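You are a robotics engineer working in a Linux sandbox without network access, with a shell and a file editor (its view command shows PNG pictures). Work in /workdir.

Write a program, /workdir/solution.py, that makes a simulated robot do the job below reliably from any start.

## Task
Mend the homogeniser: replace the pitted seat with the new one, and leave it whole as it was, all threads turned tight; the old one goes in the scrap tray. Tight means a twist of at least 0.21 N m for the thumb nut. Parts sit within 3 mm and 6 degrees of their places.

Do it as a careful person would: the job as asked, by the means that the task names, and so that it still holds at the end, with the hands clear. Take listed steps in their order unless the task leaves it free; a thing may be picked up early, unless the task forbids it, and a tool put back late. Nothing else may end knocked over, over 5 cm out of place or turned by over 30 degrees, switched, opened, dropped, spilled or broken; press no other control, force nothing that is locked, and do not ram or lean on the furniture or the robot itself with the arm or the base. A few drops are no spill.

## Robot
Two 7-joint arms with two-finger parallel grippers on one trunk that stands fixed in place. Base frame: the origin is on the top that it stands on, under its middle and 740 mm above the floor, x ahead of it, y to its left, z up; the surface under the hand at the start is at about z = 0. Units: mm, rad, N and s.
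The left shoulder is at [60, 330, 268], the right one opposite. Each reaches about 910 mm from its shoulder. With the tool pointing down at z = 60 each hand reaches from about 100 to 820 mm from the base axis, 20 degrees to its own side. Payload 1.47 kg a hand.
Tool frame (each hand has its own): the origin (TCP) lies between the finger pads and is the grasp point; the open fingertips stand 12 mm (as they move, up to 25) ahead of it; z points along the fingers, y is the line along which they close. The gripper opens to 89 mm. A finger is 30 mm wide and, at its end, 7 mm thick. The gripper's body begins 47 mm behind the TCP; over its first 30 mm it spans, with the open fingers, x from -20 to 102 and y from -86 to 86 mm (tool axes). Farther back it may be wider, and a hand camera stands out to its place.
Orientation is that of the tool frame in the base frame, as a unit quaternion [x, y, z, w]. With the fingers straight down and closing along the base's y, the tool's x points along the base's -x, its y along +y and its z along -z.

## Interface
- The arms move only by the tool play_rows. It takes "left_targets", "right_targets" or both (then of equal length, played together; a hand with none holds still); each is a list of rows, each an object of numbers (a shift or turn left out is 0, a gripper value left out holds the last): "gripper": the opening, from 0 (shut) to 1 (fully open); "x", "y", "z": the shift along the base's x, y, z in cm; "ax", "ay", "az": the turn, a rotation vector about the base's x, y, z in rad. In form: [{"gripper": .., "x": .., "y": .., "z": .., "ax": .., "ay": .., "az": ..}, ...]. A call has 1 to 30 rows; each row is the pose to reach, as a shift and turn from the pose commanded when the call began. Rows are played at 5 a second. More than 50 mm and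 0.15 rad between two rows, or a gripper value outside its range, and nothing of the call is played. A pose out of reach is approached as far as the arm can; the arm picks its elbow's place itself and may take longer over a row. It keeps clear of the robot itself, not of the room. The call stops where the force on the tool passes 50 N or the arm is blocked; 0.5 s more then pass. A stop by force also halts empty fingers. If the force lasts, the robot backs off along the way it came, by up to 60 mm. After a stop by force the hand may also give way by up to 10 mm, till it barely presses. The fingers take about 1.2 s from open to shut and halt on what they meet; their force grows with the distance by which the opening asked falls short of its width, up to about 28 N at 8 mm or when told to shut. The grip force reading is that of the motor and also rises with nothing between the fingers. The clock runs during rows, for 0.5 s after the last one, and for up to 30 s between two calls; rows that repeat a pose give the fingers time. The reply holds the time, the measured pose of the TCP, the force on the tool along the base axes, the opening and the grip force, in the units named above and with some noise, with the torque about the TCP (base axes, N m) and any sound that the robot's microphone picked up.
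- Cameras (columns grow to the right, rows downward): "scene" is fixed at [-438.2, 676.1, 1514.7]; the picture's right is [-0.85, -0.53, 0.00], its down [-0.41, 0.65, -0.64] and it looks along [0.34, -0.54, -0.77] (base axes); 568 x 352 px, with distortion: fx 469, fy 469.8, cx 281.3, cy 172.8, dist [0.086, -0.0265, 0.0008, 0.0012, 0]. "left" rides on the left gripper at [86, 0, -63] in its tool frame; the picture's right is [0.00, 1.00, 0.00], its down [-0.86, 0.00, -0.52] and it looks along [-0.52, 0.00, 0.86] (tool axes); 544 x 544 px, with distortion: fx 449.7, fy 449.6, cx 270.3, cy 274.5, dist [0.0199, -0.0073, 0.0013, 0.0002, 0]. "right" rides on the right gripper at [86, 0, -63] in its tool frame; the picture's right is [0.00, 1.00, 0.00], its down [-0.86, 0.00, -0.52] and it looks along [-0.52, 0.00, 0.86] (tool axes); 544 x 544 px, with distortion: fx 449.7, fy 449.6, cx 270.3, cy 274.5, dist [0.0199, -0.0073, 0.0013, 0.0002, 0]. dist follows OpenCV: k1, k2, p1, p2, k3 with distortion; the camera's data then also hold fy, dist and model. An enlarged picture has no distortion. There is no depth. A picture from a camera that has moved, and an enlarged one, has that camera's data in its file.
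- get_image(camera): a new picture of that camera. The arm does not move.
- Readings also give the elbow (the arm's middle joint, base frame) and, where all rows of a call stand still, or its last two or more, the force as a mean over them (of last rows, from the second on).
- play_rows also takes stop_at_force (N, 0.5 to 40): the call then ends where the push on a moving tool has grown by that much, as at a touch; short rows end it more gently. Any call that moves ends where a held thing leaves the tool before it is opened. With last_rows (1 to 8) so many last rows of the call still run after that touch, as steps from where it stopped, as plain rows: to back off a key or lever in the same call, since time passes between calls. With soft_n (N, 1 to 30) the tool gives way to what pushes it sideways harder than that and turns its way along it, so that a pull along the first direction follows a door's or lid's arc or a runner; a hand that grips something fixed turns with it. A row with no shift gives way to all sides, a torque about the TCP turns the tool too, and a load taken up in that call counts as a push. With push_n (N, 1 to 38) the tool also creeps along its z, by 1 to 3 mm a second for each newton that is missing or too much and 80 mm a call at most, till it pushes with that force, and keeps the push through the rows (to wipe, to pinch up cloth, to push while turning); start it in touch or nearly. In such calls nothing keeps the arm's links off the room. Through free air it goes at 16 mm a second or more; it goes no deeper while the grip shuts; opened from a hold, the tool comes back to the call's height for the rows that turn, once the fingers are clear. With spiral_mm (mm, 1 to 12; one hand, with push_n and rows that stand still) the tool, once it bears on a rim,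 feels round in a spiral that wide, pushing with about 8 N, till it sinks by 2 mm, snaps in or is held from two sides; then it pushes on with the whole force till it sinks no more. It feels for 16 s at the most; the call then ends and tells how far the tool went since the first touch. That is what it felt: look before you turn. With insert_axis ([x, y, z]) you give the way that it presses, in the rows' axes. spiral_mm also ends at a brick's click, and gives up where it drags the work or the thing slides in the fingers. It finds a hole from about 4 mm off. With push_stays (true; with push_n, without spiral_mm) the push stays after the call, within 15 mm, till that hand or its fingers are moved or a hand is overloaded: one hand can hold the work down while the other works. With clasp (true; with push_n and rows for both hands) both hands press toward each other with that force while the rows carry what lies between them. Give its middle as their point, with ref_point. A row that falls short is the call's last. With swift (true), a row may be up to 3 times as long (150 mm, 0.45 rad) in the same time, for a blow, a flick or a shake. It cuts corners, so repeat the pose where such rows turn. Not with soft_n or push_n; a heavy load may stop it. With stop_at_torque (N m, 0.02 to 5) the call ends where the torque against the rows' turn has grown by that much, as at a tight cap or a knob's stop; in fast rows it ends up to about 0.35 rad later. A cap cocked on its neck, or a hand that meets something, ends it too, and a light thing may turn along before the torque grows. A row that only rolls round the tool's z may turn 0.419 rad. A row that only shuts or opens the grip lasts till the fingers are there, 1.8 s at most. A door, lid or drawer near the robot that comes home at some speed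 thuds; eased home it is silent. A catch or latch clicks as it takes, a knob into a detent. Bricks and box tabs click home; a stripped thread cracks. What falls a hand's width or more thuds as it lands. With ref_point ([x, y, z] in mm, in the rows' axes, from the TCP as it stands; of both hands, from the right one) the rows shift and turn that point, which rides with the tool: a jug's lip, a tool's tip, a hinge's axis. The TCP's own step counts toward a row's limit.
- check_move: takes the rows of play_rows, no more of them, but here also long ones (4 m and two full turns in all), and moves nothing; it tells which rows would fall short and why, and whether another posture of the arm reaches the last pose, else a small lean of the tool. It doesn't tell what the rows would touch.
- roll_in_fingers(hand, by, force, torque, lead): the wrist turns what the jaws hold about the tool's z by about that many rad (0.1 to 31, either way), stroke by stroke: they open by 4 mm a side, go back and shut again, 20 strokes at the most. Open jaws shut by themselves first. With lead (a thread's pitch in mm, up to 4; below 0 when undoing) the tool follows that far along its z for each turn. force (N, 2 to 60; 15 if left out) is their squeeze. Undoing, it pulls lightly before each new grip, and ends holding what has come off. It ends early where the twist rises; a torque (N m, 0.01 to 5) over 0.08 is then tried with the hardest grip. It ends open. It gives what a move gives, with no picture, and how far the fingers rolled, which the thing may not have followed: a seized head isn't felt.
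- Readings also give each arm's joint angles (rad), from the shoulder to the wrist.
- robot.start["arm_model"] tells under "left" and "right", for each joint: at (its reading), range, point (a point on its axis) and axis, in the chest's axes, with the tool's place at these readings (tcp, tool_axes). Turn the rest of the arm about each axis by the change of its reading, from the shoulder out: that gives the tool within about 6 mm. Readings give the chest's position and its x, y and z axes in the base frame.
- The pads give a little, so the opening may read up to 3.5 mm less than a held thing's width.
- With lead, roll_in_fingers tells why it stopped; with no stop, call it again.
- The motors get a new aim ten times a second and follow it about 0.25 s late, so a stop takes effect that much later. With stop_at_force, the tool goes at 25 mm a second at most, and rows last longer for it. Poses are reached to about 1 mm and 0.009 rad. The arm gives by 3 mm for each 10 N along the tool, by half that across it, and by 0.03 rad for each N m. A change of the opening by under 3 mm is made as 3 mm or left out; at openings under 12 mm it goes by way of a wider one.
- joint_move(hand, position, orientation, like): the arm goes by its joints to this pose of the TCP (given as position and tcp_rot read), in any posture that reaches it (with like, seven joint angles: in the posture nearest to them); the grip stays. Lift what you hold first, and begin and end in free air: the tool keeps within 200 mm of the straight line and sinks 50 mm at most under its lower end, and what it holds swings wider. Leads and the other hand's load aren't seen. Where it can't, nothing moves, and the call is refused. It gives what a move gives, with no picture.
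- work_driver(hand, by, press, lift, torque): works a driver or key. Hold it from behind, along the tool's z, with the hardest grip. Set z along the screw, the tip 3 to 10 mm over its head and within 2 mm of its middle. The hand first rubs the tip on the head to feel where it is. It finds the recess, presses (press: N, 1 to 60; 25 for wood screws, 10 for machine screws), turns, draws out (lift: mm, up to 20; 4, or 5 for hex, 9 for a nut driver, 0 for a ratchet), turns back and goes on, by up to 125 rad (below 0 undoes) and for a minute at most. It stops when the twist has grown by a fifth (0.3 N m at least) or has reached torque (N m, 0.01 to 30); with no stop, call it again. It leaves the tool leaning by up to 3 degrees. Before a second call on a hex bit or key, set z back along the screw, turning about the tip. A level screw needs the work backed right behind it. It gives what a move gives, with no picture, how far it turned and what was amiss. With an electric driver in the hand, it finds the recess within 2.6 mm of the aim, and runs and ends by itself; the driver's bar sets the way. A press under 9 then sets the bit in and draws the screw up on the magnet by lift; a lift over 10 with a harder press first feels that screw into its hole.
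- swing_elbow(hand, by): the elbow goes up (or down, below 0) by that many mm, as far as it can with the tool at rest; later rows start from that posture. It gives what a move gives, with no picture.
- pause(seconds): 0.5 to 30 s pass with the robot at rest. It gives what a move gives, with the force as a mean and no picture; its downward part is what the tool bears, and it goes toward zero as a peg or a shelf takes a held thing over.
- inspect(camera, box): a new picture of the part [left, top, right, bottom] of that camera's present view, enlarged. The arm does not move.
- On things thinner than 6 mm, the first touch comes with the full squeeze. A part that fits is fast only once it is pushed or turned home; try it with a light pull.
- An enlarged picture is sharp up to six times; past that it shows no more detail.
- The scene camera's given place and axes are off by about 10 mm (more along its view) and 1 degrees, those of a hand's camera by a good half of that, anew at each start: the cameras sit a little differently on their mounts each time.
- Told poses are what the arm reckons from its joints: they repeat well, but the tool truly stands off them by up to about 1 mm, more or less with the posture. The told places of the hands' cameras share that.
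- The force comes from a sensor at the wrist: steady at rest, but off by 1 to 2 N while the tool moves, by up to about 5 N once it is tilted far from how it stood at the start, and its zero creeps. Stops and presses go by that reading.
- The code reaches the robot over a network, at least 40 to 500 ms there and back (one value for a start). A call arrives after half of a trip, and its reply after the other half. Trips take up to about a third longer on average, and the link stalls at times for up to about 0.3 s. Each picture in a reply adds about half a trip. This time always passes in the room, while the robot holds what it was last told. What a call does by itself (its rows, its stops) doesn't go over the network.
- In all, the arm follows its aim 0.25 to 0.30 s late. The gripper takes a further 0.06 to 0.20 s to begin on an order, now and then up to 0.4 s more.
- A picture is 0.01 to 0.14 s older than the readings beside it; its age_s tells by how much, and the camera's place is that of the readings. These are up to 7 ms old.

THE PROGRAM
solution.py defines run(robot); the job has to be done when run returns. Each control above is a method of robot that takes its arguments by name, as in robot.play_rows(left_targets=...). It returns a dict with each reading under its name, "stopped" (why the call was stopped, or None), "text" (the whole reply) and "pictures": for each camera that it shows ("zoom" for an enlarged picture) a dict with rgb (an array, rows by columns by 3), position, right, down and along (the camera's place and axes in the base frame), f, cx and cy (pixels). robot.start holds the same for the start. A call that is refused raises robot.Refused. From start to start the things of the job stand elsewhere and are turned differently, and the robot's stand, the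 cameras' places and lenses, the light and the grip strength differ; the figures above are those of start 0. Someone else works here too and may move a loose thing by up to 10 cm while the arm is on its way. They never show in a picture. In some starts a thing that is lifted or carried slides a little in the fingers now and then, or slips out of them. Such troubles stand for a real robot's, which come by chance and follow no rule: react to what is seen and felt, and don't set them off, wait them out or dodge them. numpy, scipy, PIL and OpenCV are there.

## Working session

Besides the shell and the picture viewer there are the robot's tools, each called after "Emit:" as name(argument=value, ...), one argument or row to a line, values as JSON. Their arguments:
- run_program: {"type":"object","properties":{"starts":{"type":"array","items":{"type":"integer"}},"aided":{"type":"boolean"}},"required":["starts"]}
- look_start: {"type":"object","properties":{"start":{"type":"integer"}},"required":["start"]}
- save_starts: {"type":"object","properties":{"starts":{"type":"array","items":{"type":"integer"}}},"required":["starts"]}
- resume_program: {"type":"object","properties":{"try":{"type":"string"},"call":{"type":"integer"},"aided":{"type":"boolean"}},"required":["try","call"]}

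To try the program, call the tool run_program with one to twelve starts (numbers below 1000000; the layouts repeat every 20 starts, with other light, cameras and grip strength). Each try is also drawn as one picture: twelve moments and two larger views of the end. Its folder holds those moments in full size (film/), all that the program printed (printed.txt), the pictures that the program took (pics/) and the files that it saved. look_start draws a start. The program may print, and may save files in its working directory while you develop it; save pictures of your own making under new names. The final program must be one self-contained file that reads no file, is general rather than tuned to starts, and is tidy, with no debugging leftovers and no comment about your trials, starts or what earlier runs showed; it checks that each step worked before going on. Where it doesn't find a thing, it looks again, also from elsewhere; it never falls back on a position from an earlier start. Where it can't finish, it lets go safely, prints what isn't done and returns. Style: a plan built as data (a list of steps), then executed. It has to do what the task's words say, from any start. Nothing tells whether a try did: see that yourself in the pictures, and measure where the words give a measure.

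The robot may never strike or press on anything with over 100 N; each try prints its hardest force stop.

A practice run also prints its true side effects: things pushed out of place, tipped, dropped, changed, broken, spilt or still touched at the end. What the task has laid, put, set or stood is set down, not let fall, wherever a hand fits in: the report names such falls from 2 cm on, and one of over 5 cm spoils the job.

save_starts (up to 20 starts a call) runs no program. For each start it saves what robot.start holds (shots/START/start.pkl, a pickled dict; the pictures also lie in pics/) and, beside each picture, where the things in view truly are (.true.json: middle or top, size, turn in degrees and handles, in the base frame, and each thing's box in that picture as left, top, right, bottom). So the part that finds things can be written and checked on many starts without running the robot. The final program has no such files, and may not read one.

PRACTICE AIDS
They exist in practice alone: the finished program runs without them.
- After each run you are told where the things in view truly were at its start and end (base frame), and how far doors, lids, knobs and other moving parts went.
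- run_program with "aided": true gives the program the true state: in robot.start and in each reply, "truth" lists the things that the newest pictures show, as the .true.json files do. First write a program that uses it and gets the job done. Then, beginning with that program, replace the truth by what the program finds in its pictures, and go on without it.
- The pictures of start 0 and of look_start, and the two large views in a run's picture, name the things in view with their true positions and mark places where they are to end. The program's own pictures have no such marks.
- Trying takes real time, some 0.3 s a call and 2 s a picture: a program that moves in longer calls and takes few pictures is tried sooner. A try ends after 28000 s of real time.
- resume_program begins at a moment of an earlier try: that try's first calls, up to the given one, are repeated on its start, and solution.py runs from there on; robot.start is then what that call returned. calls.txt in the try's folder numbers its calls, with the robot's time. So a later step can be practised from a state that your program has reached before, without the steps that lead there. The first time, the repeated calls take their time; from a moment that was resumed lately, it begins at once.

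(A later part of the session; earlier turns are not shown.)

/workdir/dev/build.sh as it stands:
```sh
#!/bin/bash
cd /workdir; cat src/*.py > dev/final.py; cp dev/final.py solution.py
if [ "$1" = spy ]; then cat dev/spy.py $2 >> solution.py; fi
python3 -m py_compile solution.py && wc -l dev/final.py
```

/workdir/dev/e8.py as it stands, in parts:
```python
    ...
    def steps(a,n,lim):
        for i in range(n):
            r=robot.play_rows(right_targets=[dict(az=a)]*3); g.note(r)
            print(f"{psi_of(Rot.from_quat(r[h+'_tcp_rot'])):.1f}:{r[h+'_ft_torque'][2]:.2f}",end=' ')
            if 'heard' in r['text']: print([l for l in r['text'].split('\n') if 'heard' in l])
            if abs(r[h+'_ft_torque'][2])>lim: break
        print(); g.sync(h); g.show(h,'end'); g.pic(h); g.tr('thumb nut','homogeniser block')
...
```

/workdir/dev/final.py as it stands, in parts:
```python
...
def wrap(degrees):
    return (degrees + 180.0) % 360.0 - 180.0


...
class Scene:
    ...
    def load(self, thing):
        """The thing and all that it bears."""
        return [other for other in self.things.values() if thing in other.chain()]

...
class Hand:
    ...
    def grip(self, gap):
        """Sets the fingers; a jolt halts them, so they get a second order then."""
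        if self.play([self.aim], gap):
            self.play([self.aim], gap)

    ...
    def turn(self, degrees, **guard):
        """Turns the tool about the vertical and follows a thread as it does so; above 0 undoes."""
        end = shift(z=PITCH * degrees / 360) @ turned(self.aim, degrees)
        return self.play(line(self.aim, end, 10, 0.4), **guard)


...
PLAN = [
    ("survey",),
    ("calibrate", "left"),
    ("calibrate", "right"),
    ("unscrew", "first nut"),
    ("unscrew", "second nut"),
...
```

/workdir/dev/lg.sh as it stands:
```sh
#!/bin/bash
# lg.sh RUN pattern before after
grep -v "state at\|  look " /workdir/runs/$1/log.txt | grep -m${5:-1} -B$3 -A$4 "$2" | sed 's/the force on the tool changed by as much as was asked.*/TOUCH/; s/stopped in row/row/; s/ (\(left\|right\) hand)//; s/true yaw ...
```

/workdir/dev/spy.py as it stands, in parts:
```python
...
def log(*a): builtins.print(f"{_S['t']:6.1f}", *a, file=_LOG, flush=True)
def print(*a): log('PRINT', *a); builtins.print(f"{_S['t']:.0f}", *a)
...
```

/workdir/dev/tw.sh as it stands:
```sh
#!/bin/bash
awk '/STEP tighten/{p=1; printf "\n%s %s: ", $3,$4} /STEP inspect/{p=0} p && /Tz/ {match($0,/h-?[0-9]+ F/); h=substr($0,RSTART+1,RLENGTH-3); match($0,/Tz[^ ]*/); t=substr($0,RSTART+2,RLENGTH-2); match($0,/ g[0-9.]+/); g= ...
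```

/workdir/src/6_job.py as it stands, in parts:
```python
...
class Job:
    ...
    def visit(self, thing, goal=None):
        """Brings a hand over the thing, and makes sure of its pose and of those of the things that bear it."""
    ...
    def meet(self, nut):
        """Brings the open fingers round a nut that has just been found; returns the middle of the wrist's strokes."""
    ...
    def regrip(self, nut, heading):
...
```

Emit:
run_program(
  starts=[44,58,42],
  aided=true,
)

```text
start 44: the program ran to its end; ended at 1328 s after 682 calls; force stops 0; side effects: none; picture: runs/033_start44/film.png
truly, at the start (base frame, mm): homogeniser block middle [326.0, -195.0, 61.0], turned -59.0 degrees; new seat middle [348.0, 379.0, 13.0], turned -91.0 degrees; valve guide middle [326.0, -195.0, 44.0], turned -59.0 degrees; valve plunger middle [326.0, -195.0, 77.0], turned -59.0 degrees; valve spring middle [326.0, -195.0, 82.0], turned -59.0 degrees; yoke middle [326.0, -195.0, 100.0], turned -59.0 degrees; thumb nut middle [305.0, -161.0, 114.0], turned -59.0 degrees; thumb nut middle [347.0, -230.0, 114.0], turned -59.0 degrees; scrap top [376.0, -442.0, 4.0], turned -55.0 degrees; scrap tray middle [376.0, -442.0, 9.0], turned -55.0 degrees; leaflet middle [552.0, 26.0, 133.0], turned -86.0 degrees; wipes pack middle [635.0, -520.0, 38.0], turned -90.0 degrees
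truly, at the end (base frame, mm): homogeniser block middle [326.0, -196.0, 61.0], turned -59.0 degrees; new seat middle [326.0, -197.0, 33.0], turned -156.0 degrees; valve guide middle [326.0, -196.0, 44.0], turned -60.0 degrees; valve plunger middle [326.0, -196.0, 77.0], turned -59.0 degrees; valve spring middle [326.0, -196.0, 82.0], turned -59.0 degrees; yoke middle [326.0, -196.0, 100.0], turned -60.0 degrees; thumb nut middle [305.0, -162.0, 115.0], turned 132.0 degrees; thumb nut middle [346.0, -231.0, 114.0], turned -179.0 degrees; pitted seat middle [378.0, -443.0, 13.0], turned -25.0 degrees; scrap top [376.0, -442.0, 4.0], turned -55.0 degrees; scrap tray middle [376.0, -442.0, 9.0], turned -55.0 degrees
1270 second nut 115.0 0/0.01/58 1/0.15/59 2/0.23/60 3/0.15/61 4/0.26/62 5/0.24/63 7/0.24/65 9/0.24/67 11/0.24/69 13/0.28/71 15/0.21/73 17/0.22/75 19/0.24/76 21/0.26/78 23/0.25/80 25/0.2/82 30/0.24/87 35/0.24/92 40/0.27/97 45/0.2/102 55/0.15/112 65/0.15/122 76/0.2/132
1320 first nut 114.0 0/0.21/108 1/0.3/109 2/0.28/109 3/0.28/111 4/0.29/111 5/0.29/112 7/0.28/114 9/0.31/116 11/0.27/118 13/0.25/120 15/0.28/121 17/0.25/124 19/0.23/125 21/0.24/127 23/0.2/129 25/0.19/131 30/0.19/136 35/0.18/141 41/0.15/146 45/0.13/151 55/0.08/161 65/0.07/171 75/0.05/-179
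1328 The homogeniser is mended.

start 58: the program ran to its end; ended at 1275 s after 677 calls; force stops 0; side effects: none; picture: runs/033_start58/film.png
truly, at the start (base frame, mm): homogeniser block middle [296.0, 233.0, 61.0], turned -102.0 degrees; new seat middle [313.0, 528.0, 13.0], turned -87.0 degrees; valve guide middle [296.0, 233.0, 44.0], turned -102.0 degrees; valve plunger middle [296.0, 233.0, 77.0], turned -102.0 degrees; yoke middle [297.0, 233.0, 100.0], turned -102.0 degrees; thumb nut middle [304.0, 272.0, 114.0], turned -102.0 degrees; thumb nut middle [288.0, 193.0, 114.0], turned -102.0 degrees; scrap top [323.0, -277.0, 4.0], turned -96.0 degrees; leaflet middle [540.0, 53.0, 133.0], turned -80.0 degrees; spares tray middle [321.0, 528.0, 9.0], turned -87.0 degrees; glove pack middle [585.0, 570.0, 38.0], turned -90.0 degrees
truly, at the end (base frame, mm): homogeniser block middle [296.0, 233.0, 61.0], turned -101.0 degrees; valve guide middle [297.0, 233.0, 44.0], turned -101.0 degrees; valve plunger middle [297.0, 233.0, 77.0], turned -101.0 degrees; yoke middle [296.0, 232.0, 100.0], turned -102.0 degrees; thumb nut middle [304.0, 272.0, 115.0], turned -163.0 degrees; thumb nut middle [288.0, 194.0, 114.0], turned -159.0 degrees; pitted seat middle [326.0, -275.0, 13.0], turned -156.0 degrees; scrap top [323.0, -277.0, 4.0], turned -96.0 degrees; spares tray middle [321.0, 528.0, 9.0], turned -87.0 degrees; glove pack middle [585.0, 570.0, 38.0], turned -90.0 degrees
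1218 second nut 114.0 0/0.18/160 1/0.34/161 2/0.4/162 3/0.46/162 4/0.45/163 5/0.45/163 7/0.43/164 9/0.42/165 11/0.43/165 13/0.4/166 15/0.29/166 17/0.37/167 19/0.34/167 22/0.31/168 23/0.31/168 26/0.3/168 30/0.24/168 36/0.11/169 40/0.21/169 45/0.4/172 55/0.25/-178 66/0.22/-168 75/0.28/-159
1268 first nut 115.0 1/0.1/122 2/0.1/123 3/0.09/124 4/0.11/125 5/0.09/126 6/0.04/127 8/0.08/129 10/0.11/131 12/0.08/133 14/0.07/135 16/0.06/137 18/0.09/139 20/0.09/141 22/0.08/143 24/0.09/145 26/0.08/147 31/0.07/152 36/0.06/157 41/0.08/162 46/0.03/167 56/0.03/177 66/-0.01/-173 76/0.04/-163
1274 The homogeniser is mended.

start 42: the program ran to its end; ended at 1152 s after 654 calls; force stops 0; side effects: none; picture: runs/033_start42/film.png
truly, at the start (base frame, mm): homogeniser block middle [289.0, -150.0, 61.0], turned -115.0 degrees; new seat middle [311.0, 274.0, 13.0], turned -88.0 degrees; valve guide middle [289.0, -150.0, 44.0], turned -115.0 degrees; valve plunger middle [289.0, -150.0, 77.0], turned -115.0 degrees; yoke middle [289.0, -150.0, 100.0], turned -115.0 degrees; thumb nut middle [306.0, -114.0, 114.0], turned -115.0 degrees; thumb nut middle [272.0, -186.0, 114.0], turned -115.0 degrees; scrap top [328.0, -466.0, 4.0], turned -99.0 degrees; leaflet middle [505.0, -133.0, 133.0], turned -89.0 degrees; scrap tray middle [328.0, -466.0, 9.0], turned -99.0 degrees; wipes pack middle [585.0, -570.0, 38.0], turned -90.0 degrees; spares tray middle [319.0, 274.0, 9.0], turned -88.0 degrees
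truly, at the end (base frame, mm): homogeniser block middle [289.0, -150.0, 61.0], turned -115.0 degrees; new seat middle [289.0, -149.0, 33.0], turned 159.0 degrees; valve guide middle [289.0, -149.0, 44.0], turned -115.0 degrees; valve plunger middle [289.0, -149.0, 77.0], turned -115.0 degrees; yoke middle [289.0, -150.0, 100.0], turned -115.0 degrees; thumb nut middle [306.0, -114.0, 115.0], turned 111.0 degrees; thumb nut middle [272.0, -186.0, 114.0], turned -3.0 degrees; pitted seat middle [330.0, -468.0, 13.0], turned 141.0 degrees; scrap top [328.0, -466.0, 4.0], turned -99.0 degrees; scrap tray middle [328.0, -466.0, 9.0], turned -99.0 degrees; wipes pack middle [585.0, -570.0, 38.0], turned -90.0 degrees
1100 second nut 114.0 1/0.31/-54 2/0.28/-53 3/0.36/-53 4/0.27/-53 5/0.29/-53 6/0.35/-52 8/0.26/-52 10/0.29/-52 12/0.25/-52 14/0.19/-51 16/0.19/-51 18/0.16/-51 20/0.14/-51 22/0.07/-51 24/0.11/-51 26/0.32/-51 30/0.25/-47 36/0.41/-42 41/0.39/-38 46/0.26/-33 56/0.24/-23 66/0.1/-13 76/-0.01/-3
1138 first nut 115.0 1/0.1/36 2/0.08/37 3/0.11/38 4/0.09/39 5/0.07/40 6/0.11/41 8/0.08/43 10/0.11/45 12/0.05/47 14/0.06/49 16/0.08/51 18/0.05/53 20/0.07/55 22/0.07/57 24/0.08/59 26/0.08/61 31/0.03/66 37/0.06/71 41/0.06/76 47/0.04/81 56/0.04/91 67/0.01/101 76/0.03/111
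1152 The homogeniser is mended.
```

```bash
cd /workdir; for r in 033_start44 033_start58 033_start42; do dev/tw.sh $r; done; python3 -c "
import pickle; S=pickle.load(open('/workdir/runs/033_start42/log.pkl','rb')); print(S[8]['truth']['thumb nut'], S[8]['truth']['yoke'], S[12]['truth'].get('valve spring'), S[12]['truth'].get('valve plunger'))"
cat > dev/probe.py <<'EOF'

def _tn(nut):
    return min(_S['truth'].get('thumb nut', []), key=lambda t: np.linalg.norm(nut.centre - t['centre']))
def _spin(job, name, degrees, step, stop=9):
    """turns by degrees (>0 undoes) in steps, printing torque/true yaw"""
    nut = job.things[name]; job.visit(nut); hand = job.hand; middle = job.meet(nut); out = []; sign = np.sign(degrees); left = abs(degrees)
    while left > 0:
        job.regrip(nut, middle - sign * 80); gone = 0; out.append('|')
        while left > 0 and gone + step <= 160:
            hand.turn(sign * step); gone += step; left -= step
            out.append(f"{_tn(nut)['yaw']:.0f}:{-sign * hand.twist * 100:.0f}")
            if -sign * hand.twist > stop: left = 0
    y = _S['truth']['yoke'][0]
    print(name, degrees, ' '.join(out), 'z', _tn(nut)['centre'][2], _tn(nut)['foot_top_z'], 'yoke', y['tilt'], y['foot_top_z']); hand.grip(nut.width + 18)
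Job.spin = _spin
def _plan(*steps):
    PLAN[3:] = [('do', str(k)) for k in range(len(steps))]
    Job.do = lambda job, k: getattr(job, steps[int(k)][0])(*steps[int(k)][1:])
EOF
cat > /tmp/x.py <<'EOF'
A, B = 'first nut', 'second nut'
_plan(('spin', B, 640, 80), ('spin', A, -30, 3), ('spin', A, 120, 8), ('spin', A, -400, 8, 0.42), ('spin', B, -480, 80), ('spin', B, -300, 6, 0.42), ('spin', B, 100, 5), ('spin', A, 100, 5))
EOF
cat dev/probe.py /tmp/x.py > /tmp/extra.py; dev/build.sh spy /tmp/extra.py
```

```text
tighten second: ooooo119/-0.03 118/0.06 115/0.13 111/0.13 107/0.14 103/0.16 99/0.19 95/0.18 91/0.18 87/0.18 83/0.2 79/0.25 78/0.23 76/0.22 72/0.24 71/0.24 69/0.24 68/0.28 66/0.17 62/0.29 61/0.23 59/0.24 58/0.3 56/0.26 55/0.23 53/0.27 52/0.27 50/0.28 49/0.26 47/0.3 46/0.28 44/0.3 43/0.31 41/0.35 40/0.33 39/0.34 37/0.27 35/0.29 34/0.33 o
tighten first: ooooo104/-0.02 103/0.23 102/0.19 98/0.14 93/0.1 89/0.05 82/0.43 o
tighten second: ooooo119/-0.02 118/0.26 117/0.3 115/0.36 114/0.31 112/0.34 111/0.31 109/0.27 107/0.27 106/0.27 105/0.2 101/0.2 96/0.02 89/0.34 87/0.34 86/0.35 84/0.37 83/0.38 81/0.35 80/0.39 o

tighten second: ooooo54/-0.01 52/0.0 50/0.0 43/0.0 32/-0.01 17/-0.05 2/-0.05 -13/0.01 -28/0.07 -43/0.14 -47/0.2 -51/0.17 -55/0.1 -59/0.02 -67/0.22 -71/0.24 -73/0.18 -76/0.34 -78/0.33 -79/0.34 -81/0.34 -82/0.33 -84/0.3 -85/0.36 -87/0.35 -88/0.38 -90/0.41 o
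tighten first: ooooo72/-0.02 70/0.07 67/0.08 63/0.12 59/0.14 56/0.05 48/0.12 44/0.15 40/0.13 36/0.18 32/0.24 30/0.26 28/0.21 25/0.26 23/0.15 19/0.29 18/0.24 16/0.36 14/0.27 13/0.24 11/0.21 8/0.34 6/0.42 o
tighten second: oooooo54/0.07 53/0.03 50/0.18 47/0.53 o

tighten second: ooooo119/-0.02 118/0.15 115/0.18 111/0.21 107/0.21 103/0.29 101/0.23 100/0.35 98/0.22 94/0.42 o
tighten first: ooooo-173/-0.02 -174/0.16 -178/0.19 178/0.24 176/0.24 175/0.25 173/0.25 172/0.26 170/0.31 169/0.21 165/0.32 163/0.23 162/0.34 160/0.32 159/0.26 158/0.36 156/0.25 154/0.34 153/0.28 152/0.31 150/0.27 148/0.29 147/0.39 o
tighten second: ooooo120/0.08 119/0.21 114/0.15 110/0.09 107/0.21 103/0.52 o
[{'name': 'thumb nut', 'centre': [306.0, -114.0, 114.0], 'size': [30.0, 30.0, 17.0], 'yaw': -115.0, 'tilt': 0, 'foot_top_z': [106.0, 123.0]}, {'name': 'thumb nut', 'centre': [272.0, -186.0, 114.0], 'size': [30.0, 30.0, 17.0], 'yaw': -115.0, 'tilt': 0, 'foot_top_z': [106.0, 123.0]}] [{'name': 'yoke', 'centre': [289.0, -150.0, 100.0], 'size': [106.0, 26.0, 12.0], 'yaw': -115.0, 'tilt': 0, 'foot_top_z': [94.0, 106.0]}] [{'name': 'valve spring', 'centre': [289.0, -150.0, 82.0], 'size': [21.0, 21.0, 24.0], 'yaw': -115.0, 'tilt': 0, 'foot_top_z': [70.0, 94.0]}] [{'name': 'valve plunger', 'centre': [289.0, -150.0, 77.0], 'size': [26.0, 26.0, 70.0], 'yaw': -115.0, 'tilt': 0, 'foot_top_z': [42.0, 112.0]}]
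1475 dev/final.py
```

Emit:
run_program(
  starts=[41],
  aided=true,
)

```text
start 41: the program ran to its end; ended at 425 s after 276 calls; force stops 0; side effects: none; picture: runs/034_start41/film.png
truly, at the start (base frame, mm): homogeniser block middle [298.0, -115.0, 61.0], turned -74.0 degrees; new seat middle [348.0, 299.0, 13.0], turned -88.0 degrees; valve guide middle [298.0, -115.0, 44.0], turned -74.0 degrees; valve plunger middle [298.0, -115.0, 77.0], turned -74.0 degrees; valve spring middle [298.0, -115.0, 82.0], turned -74.0 degrees; yoke middle [298.0, -115.0, 100.0], turned -73.0 degrees; thumb nut middle [287.0, -77.0, 114.0], turned -74.0 degrees; thumb nut middle [309.0, -154.0, 114.0], turned -74.0 degrees; scrap top [330.0, -428.0, 4.0], turned -103.0 degrees; leaflet middle [521.0, -72.0, 133.0], turned -83.0 degrees; scrap tray middle [330.0, -428.0, 9.0], turned -103.0 degrees; wipes pack middle [635.0, -520.0, 38.0], turned -90.0 degrees
truly, at the end (base frame, mm): homogeniser block middle [298.0, -115.0, 61.0], turned -74.0 degrees; valve guide middle [298.0, -115.0, 44.0], turned -74.0 degrees; valve plunger middle [298.0, -115.0, 77.0], turned -74.0 degrees; valve spring middle [298.0, -115.0, 82.0], turned -74.0 degrees; yoke middle [298.0, -115.0, 100.0], turned -73.0 degrees; thumb nut middle [287.0, -77.0, 115.0], turned 27.0 degrees; thumb nut middle [309.0, -154.0, 115.0], turned 28.0 degrees; scrap top [330.0, -428.0, 4.0], turned -103.0 degrees; scrap tray middle [330.0, -428.0, 9.0], turned -103.0 degrees
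182 second nut 640 | 7:1 86:1 | 166:3 -114:2 | -34:2 46:2 | 126:1 -154:2 z 117.0 [108.0, 125.0] yoke 0 [94.0, 106.0]
206 first nut -30 | -74:48 -74:41 -74:37 -74:34 -74:28 -74:22 -74:22 -74:15 -74:7 -74:10 z 114.0 [106.0, 123.0] yoke 0 [94.0, 106.0]
235 first nut 120 | -66:27 -58:16 -50:6 -41:-0 -34:1 -26:2 -18:2 -10:2 -2:2 7:2 14:2 23:1 31:2 39:2 47:2 z 115.0 [106.0, 123.0] yoke 0 [94.0, 106.0]
265 first nut -400 | 39:4 31:3 23:3 15:4 7:4 -1:0 -9:4 -17:3 -25:3 -33:3 -41:5 -49:9 -57:17 -65:27 -73:28 -74:61 z 114.0 [106.0, 123.0] yoke 0 [94.0, 106.0]
305 second nut -480 | 126:1 46:0 | -34:1 -115:1 | 165:5 85:5 z 115.0 [106.0, 123.0] yoke 0 [94.0, 106.0]
353 second nut -300 | 78:2 72:3 66:4 60:4 54:3 48:4 42:3 36:3 30:3 24:3 18:5 13:3 6:2 1:3 -6:4 -12:4 -18:3 -24:3 -30:5 -36:5 -42:4 -48:7 -54:14 -59:21 -65:25 -71:30 | -74:64 z 114.0 [106.0, 123.0] yoke 0 [94.0, 106.0]
384 second nut 100 | -69:30 -64:26 -59:19 -54:11 -49:7 -44:1 -39:1 -34:1 -29:2 -24:1 -19:2 -14:2 -9:2 -4:2 1:1 6:1 11:2 16:1 22:1 26:2 z 115.0 [106.0, 123.0] yoke 0 [94.0, 106.0]
418 first nut 100 | -69:29 -64:21 -59:19 -54:10 -49:6 -44:1 -39:2 -33:1 -28:2 -24:1 -18:1 -13:1 -8:2 -3:-4 2:2 7:-0 12:1 17:1 22:2 27:2 z 115.0 [106.0, 123.0] yoke 0 [94.0, 106.0]
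425 The homogeniser is mended.
```

```bash
cd /workdir; cat >> dev/probe.py <<'EOF'
def _down(job, name):
    nut = job.things[name]; job.visit(nut); hand = job.hand; middle = job.meet(nut); out = []; total = 0; last = _tn(nut)['yaw']; key = None
    for stroke in range(19):
        job.regrip(nut, middle + 80); step = 40 if stroke < 11 else 10
        for _ in range(160 // step):
            hand.turn(-step); t = _tn(nut); total += wrap(last - t['yaw']); last = t['yaw']; k = (t['centre'][2] + t['foot_top_z'][0] + 8.5) / 2
            if k != key or hand.twist > 0.07: out.append(f"{total:.0f}:{k:.2f}:{hand.twist * 100:.0f}")
            key = k
            if hand.twist > 0.27: break
        if hand.twist > 0.27: break
    y = _S['truth']['yoke'][0]
    print(name, ' '.join(out), 'end', total, 'yaw', last, 'yoke', y['tilt']); hand.grip(nut.width + 18)
Job.down = _down
EOF
cat > /tmp/x.py <<'EOF'
A, B = 'first nut', 'second nut'
_plan(('unscrew', A), ('unscrew', B), *[('fit', A), ('down', A), ('unscrew', A)] * 2, ('fit', B), ('down', B))
EOF
cat dev/probe.py /tmp/x.py > /tmp/extra.py; dev/build.sh spy /tmp/extra.py
```

```text
1475 dev/final.py
```

Emit:
run_program(
  starts=[44,42],
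  aided=true,
)

```text
start 44: the program ran to its end; ended at 832 s after 435 calls; force stops 0; side effects: none; picture: runs/035_start44/film.png
truly, at the start (base frame, mm): homogeniser block middle [326.0, -195.0, 61.0], turned -59.0 degrees; new seat middle [348.0, 379.0, 13.0], turned -91.0 degrees; valve guide middle [326.0, -195.0, 44.0], turned -59.0 degrees; valve plunger middle [326.0, -195.0, 77.0], turned -59.0 degrees; valve spring middle [326.0, -195.0, 82.0], turned -59.0 degrees; yoke middle [326.0, -195.0, 100.0], turned -59.0 degrees; thumb nut middle [305.0, -161.0, 114.0], turned -59.0 degrees; thumb nut middle [347.0, -230.0, 114.0], turned -59.0 degrees; scrap top [376.0, -442.0, 4.0], turned -55.0 degrees; scrap tray middle [376.0, -442.0, 9.0], turned -55.0 degrees; leaflet middle [552.0, 26.0, 133.0], turned -86.0 degrees; wipes pack middle [635.0, -520.0, 38.0], turned -90.0 degrees
truly, at the end (base frame, mm): homogeniser block middle [326.0, -196.0, 61.0], turned -59.0 degrees; new seat middle [348.0, 379.0, 13.0], turned -91.0 degrees; valve guide middle [326.0, -196.0, 44.0], turned -59.0 degrees; valve plunger middle [326.0, -195.0, 77.0], turned -59.0 degrees; valve spring middle [326.0, -195.0, 82.0], turned -59.0 degrees; yoke middle [326.0, -195.0, 100.0], turned -59.0 degrees; thumb nut middle [441.0, -300.0, 9.0], turned -35.0 degrees; thumb nut middle [347.0, -230.0, 114.0], turned -109.0 degrees; scrap top [376.0, -442.0, 4.0], turned -55.0 degrees; scrap tray middle [376.0, -442.0, 9.0], turned -55.0 degrees
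663 first nut 40:121.75:1 120:121.25:-3 280:120.75:2 400:120.25:1 560:119.75:-1 720:119.25:0 840:118.75:-3 1002:118.25:-3 1122:117.75:0 1281:117.25:-2 1402:116.75:0 1561:116.25:-1 1721:115.75:1 1841:115.25:0 1981:114.75:-1 2121:114.25:0 2141:114.25:10 2151:114.25:22 2155:114.25:22 2161:114.25:62 end 2161.0 yaw -109.0 yoke 0
680 do 4: the fingers met something on their way to the first nut
700 do 4: the fingers met something on their way to the first nut
720 do 4: the fingers met something on their way to the first nut
741 do 4: the fingers met something on their way to the first nut
761 do 4: the fingers met something on their way to the first nut
781 do 4: the fingers met something on their way to the first nut
802 do 4: the fingers met something on their way to the first nut
822 do 4: the fingers met something on their way to the first nut
832 Not done: do 4; do 5; do 6; do 7; do 8; do 9

start 42: the program ran to its end; ended at 1119 s after 702 calls; force stops 0; side effects: none; picture: runs/035_start42/film.png
truly, at the start (base frame, mm): homogeniser block middle [289.0, -150.0, 61.0], turned -115.0 degrees; new seat middle [311.0, 274.0, 13.0], turned -88.0 degrees; valve guide middle [289.0, -150.0, 44.0], turned -115.0 degrees; valve plunger middle [289.0, -150.0, 77.0], turned -115.0 degrees; yoke middle [289.0, -150.0, 100.0], turned -115.0 degrees; thumb nut middle [306.0, -114.0, 114.0], turned -115.0 degrees; thumb nut middle [272.0, -186.0, 114.0], turned -115.0 degrees; scrap top [328.0, -466.0, 4.0], turned -99.0 degrees; leaflet middle [505.0, -133.0, 133.0], turned -89.0 degrees; scrap tray middle [328.0, -466.0, 9.0], turned -99.0 degrees; wipes pack middle [585.0, -570.0, 38.0], turned -90.0 degrees; spares tray middle [319.0, 274.0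, 9.0], turned -88.0 degrees
truly, at the end (base frame, mm): homogeniser block middle [289.0, -150.0, 61.0], turned -115.0 degrees; new seat middle [311.0, 274.0, 13.0], turned -88.0 degrees; valve guide middle [289.0, -150.0, 44.0], turned -115.0 degrees; valve plunger middle [288.0, -150.0, 77.0], turned -115.0 degrees; valve spring middle [288.0, -150.0, 82.0], turned -115.0 degrees; yoke middle [289.0, -149.0, 100.0], turned -115.0 degrees; thumb nut middle [305.0, -114.0, 114.0], turned -78.0 degrees; thumb nut middle [241.0, 0.0, 9.0], turned -125.0 degrees; scrap top [328.0, -466.0, 4.0], turned -99.0 degrees; scrap tray middle [328.0, -466.0, 9.0], turned -99.0 degrees; wipes pack middle [585.0, -570.0, 38.0], turned -90.0 degrees
620 first nut 40:121.75:1 120:121.25:1 281:120.75:2 401:120.25:-4 561:119.75:-3 681:119.25:-1 841:118.75:-1 1001:118.25:0 1121:117.75:1 1281:117.25:2 1402:116.75:2 1563:116.25:1 1723:115.75:0 1831:115.25:2 1981:114.75:3 2121:114.25:1 2145:114.25:13 2154:114.25:28 end 2154.0 yaw 79.0 yoke 0
632 do 4: the fingers met something on their way to the first nut
647 do 4: the fingers met something on their way to the first nut
983 first nut 40:121.75:-2 120:121.25:2 280:120.75:-1 400:120.25:-4 561:119.75:0 682:119.25:-2 842:118.75:2 1000:118.25:0 1120:117.75:-1 1279:117.25:0 1399:116.75:2 1560:116.25:1 1720:115.75:-2 1829:115.25:-2 1971:114.75:0 2121:114.25:-1 2141:114.25:9 2151:114.25:21 2160:114.25:33 end 2160.0 yaw -78.0 yoke 0
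995 do 7: the fingers met something on their way to the first nut
1010 do 7: the fingers met something on their way to the first nut
1025 do 7: the fingers met something on their way to the first nut
1040 do 7: the fingers met something on their way to the first nut
1055 do 7: the fingers met something on their way to the first nut
1072 do 7: the fingers met something on their way to the first nut
1090 do 7: the fingers met something on their way to the first nut
1108 do 7: the fingers met something on their way to the first nut
1118 Not done: do 7; do 8; do 9
```

```bash
cd /workdir; W=170 dev/lg.sh 035_start44 "PRINT do 4" 12 3 1 | sed -E 's/ J\[[^]]*\]//';  W=170 dev/lg.sh 035_start42 "PRINT do 4" 9 1 2 | sed -E 's/ J\[[^]]*\]//'
```

```text
 660.9 #350 r play1 [346.8,-229.9,136.7] h19 F[-0.7,-1.1,-0.5] Tz0.06 g28.9 
 662.0 #351 r play1 [346.8,-229.9,136.7] h10 F[-0.6,-1.5,-0.4] Tz0.22 g27.5 
 663.1 #352 r play1 [346.9,-229.8,136.6] h0 F[-0.2,-1.8,-0.3] Tz0.62 g28.6 
 663.1 PRINT first nut 40:121.75:1 120:121.25:-3 280:120.75:2 400:120.25:1 560:119.75:-1 720:119.25:0 840:118.75:-3 1002:118.25:-3 1122:117.75:0 1281:117.25:-2 1402:116.7
 664.8 #353 r play1 [346.9,-229.8,136.6] h-1 F[-0.3,-1.0,-0.5] Tz-0.02 g47.3 
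 664.8 STEP unscrew first nut cpu 97
 669.4 #355 r play17 [325.9,-196.2,193.7] h-59 F[-0.4,-1.1,-0.4] Tz-0.02 g47.3 
 669.4 see block 0.89 (325.8,-195.6,0.0 y-59.0 t0.0) err [-0.2 0.4 -0.5] ty -59.0 tilt 0 
 669.4 see first nut 0.73 (346.3,-230.0,106.1 y-59.0 t0.0) err [-0.7 0. 0.6] ty -109.0 tilt 0 
 676.0 #358 r play20 [346.5,-229.6,193.0] h19 F[-0.6,-1.0,-0.5] Tz-0.02 g47.3 
 677.2 #359 r play2 [346.6,-230.4,159.7] h19 F[-0.4,-0.9,-0.5] Tz-0.02 g47.3 
 680.1 #360 r play10 [346.8,-230.0,136.8] h19 F[-0.4,-0.8,-0.4] Tz-0.01 g47.3 
 680.1 PRINT do 4: the fingers met something on their way to the first nut
 680.1 STEP free_hand cpu 98
 681.5 #361 r play1 [346.8,-230.0,136.9] h19 F[-0.3,-0.9,-0.3] Tz-0.02 g59.2 
 682.5 #362 r play1 [346.8,-230.0,136.9] h19 F[-0.4,-0.9,-0.4] Tz-0.02 g59.2 
 619.8 PRINT first nut 40:121.75:1 120:121.25:1 281:120.75:2 401:120.25:-4 561:119.75:-3 681:119.25:-1 841:118.75:-1 1001:118.25:0 1121:117.75:1 1281:117.25:2 1402:116.75
 621.1 #367 r play1 [305.4,-113.1,135.6] h102 F[-0.1,0.5,0.2] Tz-0.01 g46.7 
 621.1 STEP unscrew first nut cpu 98
 624.5 #369 r play12 [288.4,-149.6,192.8] h65 F[0.0,0.5,-0.1] Tz0.0 g46.7 
 624.5 see block 0.83 (288.5,-149.4,0.0 y64.9 t0.0) err [-0.5 0.6 -0.5] ty -115.0 tilt 0 
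 624.5 see first nut 0.74 (305.3,-113.1,105.9 y64.9 t0.0) err [0.3 0.9 0.4] ty 79.0 tilt 0 
 628.6 #372 r play10 [304.8,-113.5,193.0] h102 F[-0.2,0.3,0.1] Tz0.0 g46.7 
 629.7 #373 r play2 [305.7,-113.2,159.8] h102 F[-0.2,0.3,-0.9] Tz0.0 g46.7 
 632.4 #374 r play10 [305.7,-113.4,136.7] h102 F[-0.1,0.1,-0.5] Tz0.0 g46.7 
 632.4 PRINT do 4: the fingers met something on their way to the first nut
 632.4 STEP free_hand cpu 99
--
 634.5 #376 r play1 [305.7,-113.4,136.6] h102 F[-0.2,0.3,-0.3] Tz0.0 g58.7 
 636.2 #377 r play5 [305.0,-113.6,193.0] h102 F[-0.2,0.5,-0.6] Tz-0.02 g58.7 
 636.2 STEP unscrew first nut cpu 99
 639.2 #379 r play10 [288.1,-149.3,192.6] h65 F[-0.3,0.3,-0.1] Tz0.0 g46.7 
 639.2 see block 0.84 (288.6,-149.5,0.0 y65.1 t0.0) err [-0.4 0.5 -0.5] ty -115.0 tilt 0 
 639.2 see first nut 0.76 (305.2,-113.1,105.7 y65.1 t0.0) err [0.2 0.9 0.2] ty 79.0 tilt 0 
 643.2 #382 r play10 [305.5,-113.5,193.0] h101 F[0.2,0.2,-0.4] Tz0.0 g46.7 
 644.3 #383 r play2 [305.2,-113.5,159.4] h101 F[-0.5,0.4,-0.3] Tz0.0 g46.7 
 647.0 #384 r play10 [305.2,-113.8,136.0] h101 F[-0.4,-0.1,-0.6] Tz0.0 g46.7 
 647.0 PRINT do 4: the fingers met something on their way to the first nut
 647.0 STEP free_hand cpu 100
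```

```bash
cd /workdir; ls; ls runs | tail -5; wc -l src/*.py; cat src/0_head.py src/5_hand.py
```

```text
__pycache__
dev
last.sh
log.txt
mont.py
pics
runs
shots
solution.py
src
start0
summ.py
033_start44
033_start58
034_start41
035_start42
035_start44
   19 src/0_head.py
  217 src/1_geometry.py
  220 src/2_vision.py
  115 src/3_things.py
  193 src/4_scene.py
  173 src/5_hand.py
  488 src/6_job.py
   50 src/7_plan.py
 1475 total
"""Mends the homogeniser: takes it apart, swaps the pitted seat for the new one and builds it up again.

Things are found by drawing models of their edges onto the pictures of the hand cameras. The job is the list
PLAN at the end of this file. Each step looks before it acts, checks what it did, and is tried again if needed.
Lengths are in mm and angles in degrees, unless a name says otherwise; a pose is a 4 x 4 matrix.
"""
import copy
import itertools

import cv2
import numpy as np
from scipy import ndimage, optimize
from scipy.spatial.transform import Rotation


class Trouble(Exception):
    """A step did not go as it should."""


# ------------------------------------------------------------------------------------------------ hands

FULL_GAP = 88.8


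def fingertip(gap):
    """How far the fingertips stand ahead of the TCP."""
    return 25 - 13 * (gap / FULL_GAP) ** 2


def fingers(gap):
    """The fingers as boxes in the tool's frame, widening towards the wrist."""
    return [Box(30, thick, -47, ahead, y=side * (gap + thick) / 2)
            for side in (-1, 1) for thick, ahead in ((8, fingertip(gap)), (15, 0), (28, -20))]


def hull(gap):
    """Points round the whole hand, in the tool's frame: fingers, body, camera with its bracket, and wrist."""
    return points_on(fingers(gap) + [Box(44, gap + 84, -77, -47), Box(42, 50, -90, -47, x=81),
                                     Box(40, 50, -90, -67, x=40), Box(80, 80, -250, -120)], 5)


class Hand:
    """One arm: its readings, the pose last commanded (aim), its camera and what it holds."""

    def __init__(self, robot, side):
        self.robot, self.side = robot, side
        self.sign = 1 if side == "left" else -1
        self.shoulder = shift(60, 330 * self.sign)
        self.rest = pointing_down(330, 620 * self.sign, 400, 0)
        self.posture = [*robot.start[f"{side}_joint angles"][:6], 0.0]
        self.note(robot.start)
        self.aim = self.arrival = self.pose     # arrival is where its last journey through free air ended
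        self.camera = inverse(self.pose) @ camera_pose(robot.start["pictures"][side])   # in the tool's frame
        self.white = None
        self.held, self.span = None, 0.0
        self.failures = []      # poses of the tool that this arm could not get to

    def note(self, reply):
        side = self.side
        self.pose = frame(reply[f"{side}_position"], Rotation.from_quat(reply[f"{side}_tcp_rot"]))
        self.gap = reply[f"{side}_finger_gap"]
        self.twist = reply[f"{side}_ft_torque"][2]
        self.bend, self.wrist = np.degrees(reply[f"{side}_joint angles"][5:]) * (1, self.sign)

    def look(self):
        picture = self.robot.get_image(camera=self.side)["pictures"][self.side]
        view = View(picture, self.pose @ self.camera, [Placed(box, self.pose) for box in fingers(self.gap)], self.white)
        self.white = view.white
        return view

    def bearing(self, pose):
        return np.degrees(np.arctan2(*(pose - self.shoulder)[1::-1, 3]))

    def winding(self, pose):
        """About how far the wrist is turned from the middle of its range in that pose."""
        return wrap(heading_of(pose) - self.bearing(pose))

    def turn_to(self, pose):
        """The turn about the vertical that leads to the pose without passing the wrist's limit."""
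        now = self.wrist + wrap(self.winding(self.aim) - self.wrist)
        return self.winding(pose) - now + wrap(self.bearing(pose) - self.bearing(self.aim))

    def stretch(self, pose):
        """How awkward the pose is for this arm: near 0 where it is easy, over 1 where it is hardly in reach,
        too near to either shoulder, or so that the fingers point outward and the wrist hangs low."""
        distance, slant = apart(pose @ shift(z=-150), self.shoulder), pose[:2, 2]
        outward = max(0, slant @ unit((pose - self.shoulder)[:2, 3])) * np.linalg.norm(slant)
        near = (195 / max(distance, 1)) ** 8 + (205 / max(apart(pose, shift(20, -290 * self.sign)), 1)) ** 12
        return (distance / 690) ** 6 + distance / 4000 + near + (outward / 0.35) ** 4

    def strain(self, pose):
        """The stretch, and more for a wrist near its limit or a camera near the other arm."""
        room = apart(pose @ shift(x=95), shift(60, -330 * self.sign))
        return self.stretch(pose) + (self.winding(pose) / 140) ** 4 + (110 / max(room, 1)) ** 8

    def rows(self, poses, gap=None):
        rows, turn = [], np.zeros(3)
        for pose in poses:
            step = step_between(self.aim, pose)
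            turn = min(step[3:], step[3:] - 2 * np.pi * unit(step[3:]), key=lambda way: np.linalg.norm(way - turn))
            rows.append(dict(zip(("x", "y", "z", "ax", "ay", "az"), map(float, (*step[:3] / 10, *turn)))))
        if gap is not None:
            rows[0]["gripper"] = float(np.clip(gap / FULL_GAP, 0, 1))
        return {f"{self.side}_targets": rows}

    def can_play(self, poses):
        some = poses[::-(len(poses) // 30 + 1)][::-1]
        return "fall short" not in self.robot.check_move(**self.rows(some))["text"]

    def play(self, poses, gap=None, **guard):
        """Plays the poses as rows, and tells whether the guard (a stop at a force or torque) ended them."""
        for first in range(0, len(poses), 30):
            path = [self.aim] + poses[first:first + 30]
            reply = self.robot.play_rows(**self.rows(path[1:], gap), **guard)
            self.note(reply)
            stop = reply["stopped"]
            if stop:
                path = [pose for start, end in zip(path, path[1:]) for pose in line(start, end, 0.5, 0.01)]
            self.aim = min(path if stop else path[-1:], key=self.miss)
            short = self.miss(self.aim) > 4 and "out of reach" in reply["text"]
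            if self.miss(self.aim) > 4:
                self.aim = self.pose
            if self.held and ("left the tool" in (stop or "") or abs(self.gap - self.span) > 5):
                raise Trouble(f"the {self.let_go(fallen=True).name} slipped out of the fingers")
            if (stop or short) and not (stop and (guard or gap is not None)):
                self.failures.append(self.aim)
                raise Trouble(f"the {self.side} hand could not go on ({stop or 'out of reach'})")
            if stop:
                return True
        return False

    def miss(self, pose):
        return np.linalg.norm(step_between(pose, self.pose) * ([1] * 3 + [50] * 3))

    def move(self, pose, mm=25.0, gap=None, **guard):
        return self.play(line(self.aim, pose, mm), gap, **guard)

    def move_to_height(self, z, mm=25.0, **guard):
        return self.move(at_height(self.aim, z), mm, **guard)

    def raise_elbow(self):
        """An elbow that has swung aside uses up the wrist's range, and is brought back up."""
        if abs(wrap(self.wrist - self.winding(self.aim))) > 25:
            self.note(self.robot.swing_elbow(hand=self.side, by=300))

    def unflip(self):
        """Lifts a wrist that has bent the wrong way clear of things, and brings it back to its usual posture."""
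        ways = (line(self.aim, at_height(self.aim, z), 25) for z in range(420, 180, -40))
        self.play(next(filter(self.can_play, ways), []))
        goal = pointing_down(*self.aim[:2, 3], 420, self.bearing(self.aim))
        self.note(self.robot.joint_move(hand=self.side, position=goal[:3, 3].tolist(), like=self.posture,
                                        orientation=Rotation.from_matrix(goal[:3, :3]).as_quat().tolist()))
        self.aim = self.pose

    def grip(self, gap):
        """Sets the fingers; a jolt halts them, so they get a second order then."""
        if self.play([self.aim], gap):
            self.play([self.aim], gap)

    def seize(self, thing):
        """Takes note that the shut fingers hold the thing; they have centred it and turned it their way."""
        least, most = (-14, 8) if thing.fallen and thing.round else (-4, 2.5)
        if not least < self.gap - thing.width < most:
            thing.dead_ends += [thing.centre] * thing.fallen
            raise Trouble(f"the fingers missed the {thing.name}")
        local = inverse(self.pose) @ thing.pose @ shift(*thing.middle)
        lean = spin("y", np.degrees(np.arctan2(local[0, 2], local[2, 2])) if thing.tipped and thing.round else 180)
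        about = spin("z", 180 if thing.round or local[0, 0] > 0 else 0)
        thing.put(self.pose @ shift(local[0, 3], 0, local[2, 3]) @ lean @ about @ shift(*-thing.middle), self)
        self.held, self.span, thing.dead_ends = thing, self.gap, []

    def let_go(self, fallen=False):
        """Takes note that the thing has left the fingers: down onto its base if it was over it, else the bench."""
        thing, self.held = self.held, None
        thing.fallen |= fallen
        if apart(thing.pose, thing.place) < 5:
            thing.put(thing.place, thing.base)
        else:
            thing.put(upright(*thing.centre[:2], 0, yaw_of(thing.pose)))
        return thing

    def feel(self):
        """Feels round for the hole that the held thing has just missed, and follows it in."""
        self.note(self.robot.play_rows(**self.rows([self.aim]), push_n=8, spiral_mm=4))
        self.aim = self.pose

    def turn(self, degrees, **guard):
        """Turns the tool about the vertical and follows a thread as it does so; above 0 undoes."""
        end = shift(z=PITCH * degrees / 360) @ turned(self.aim, degrees)
        return self.play(line(self.aim, end, 10, 0.4), **guard)
```

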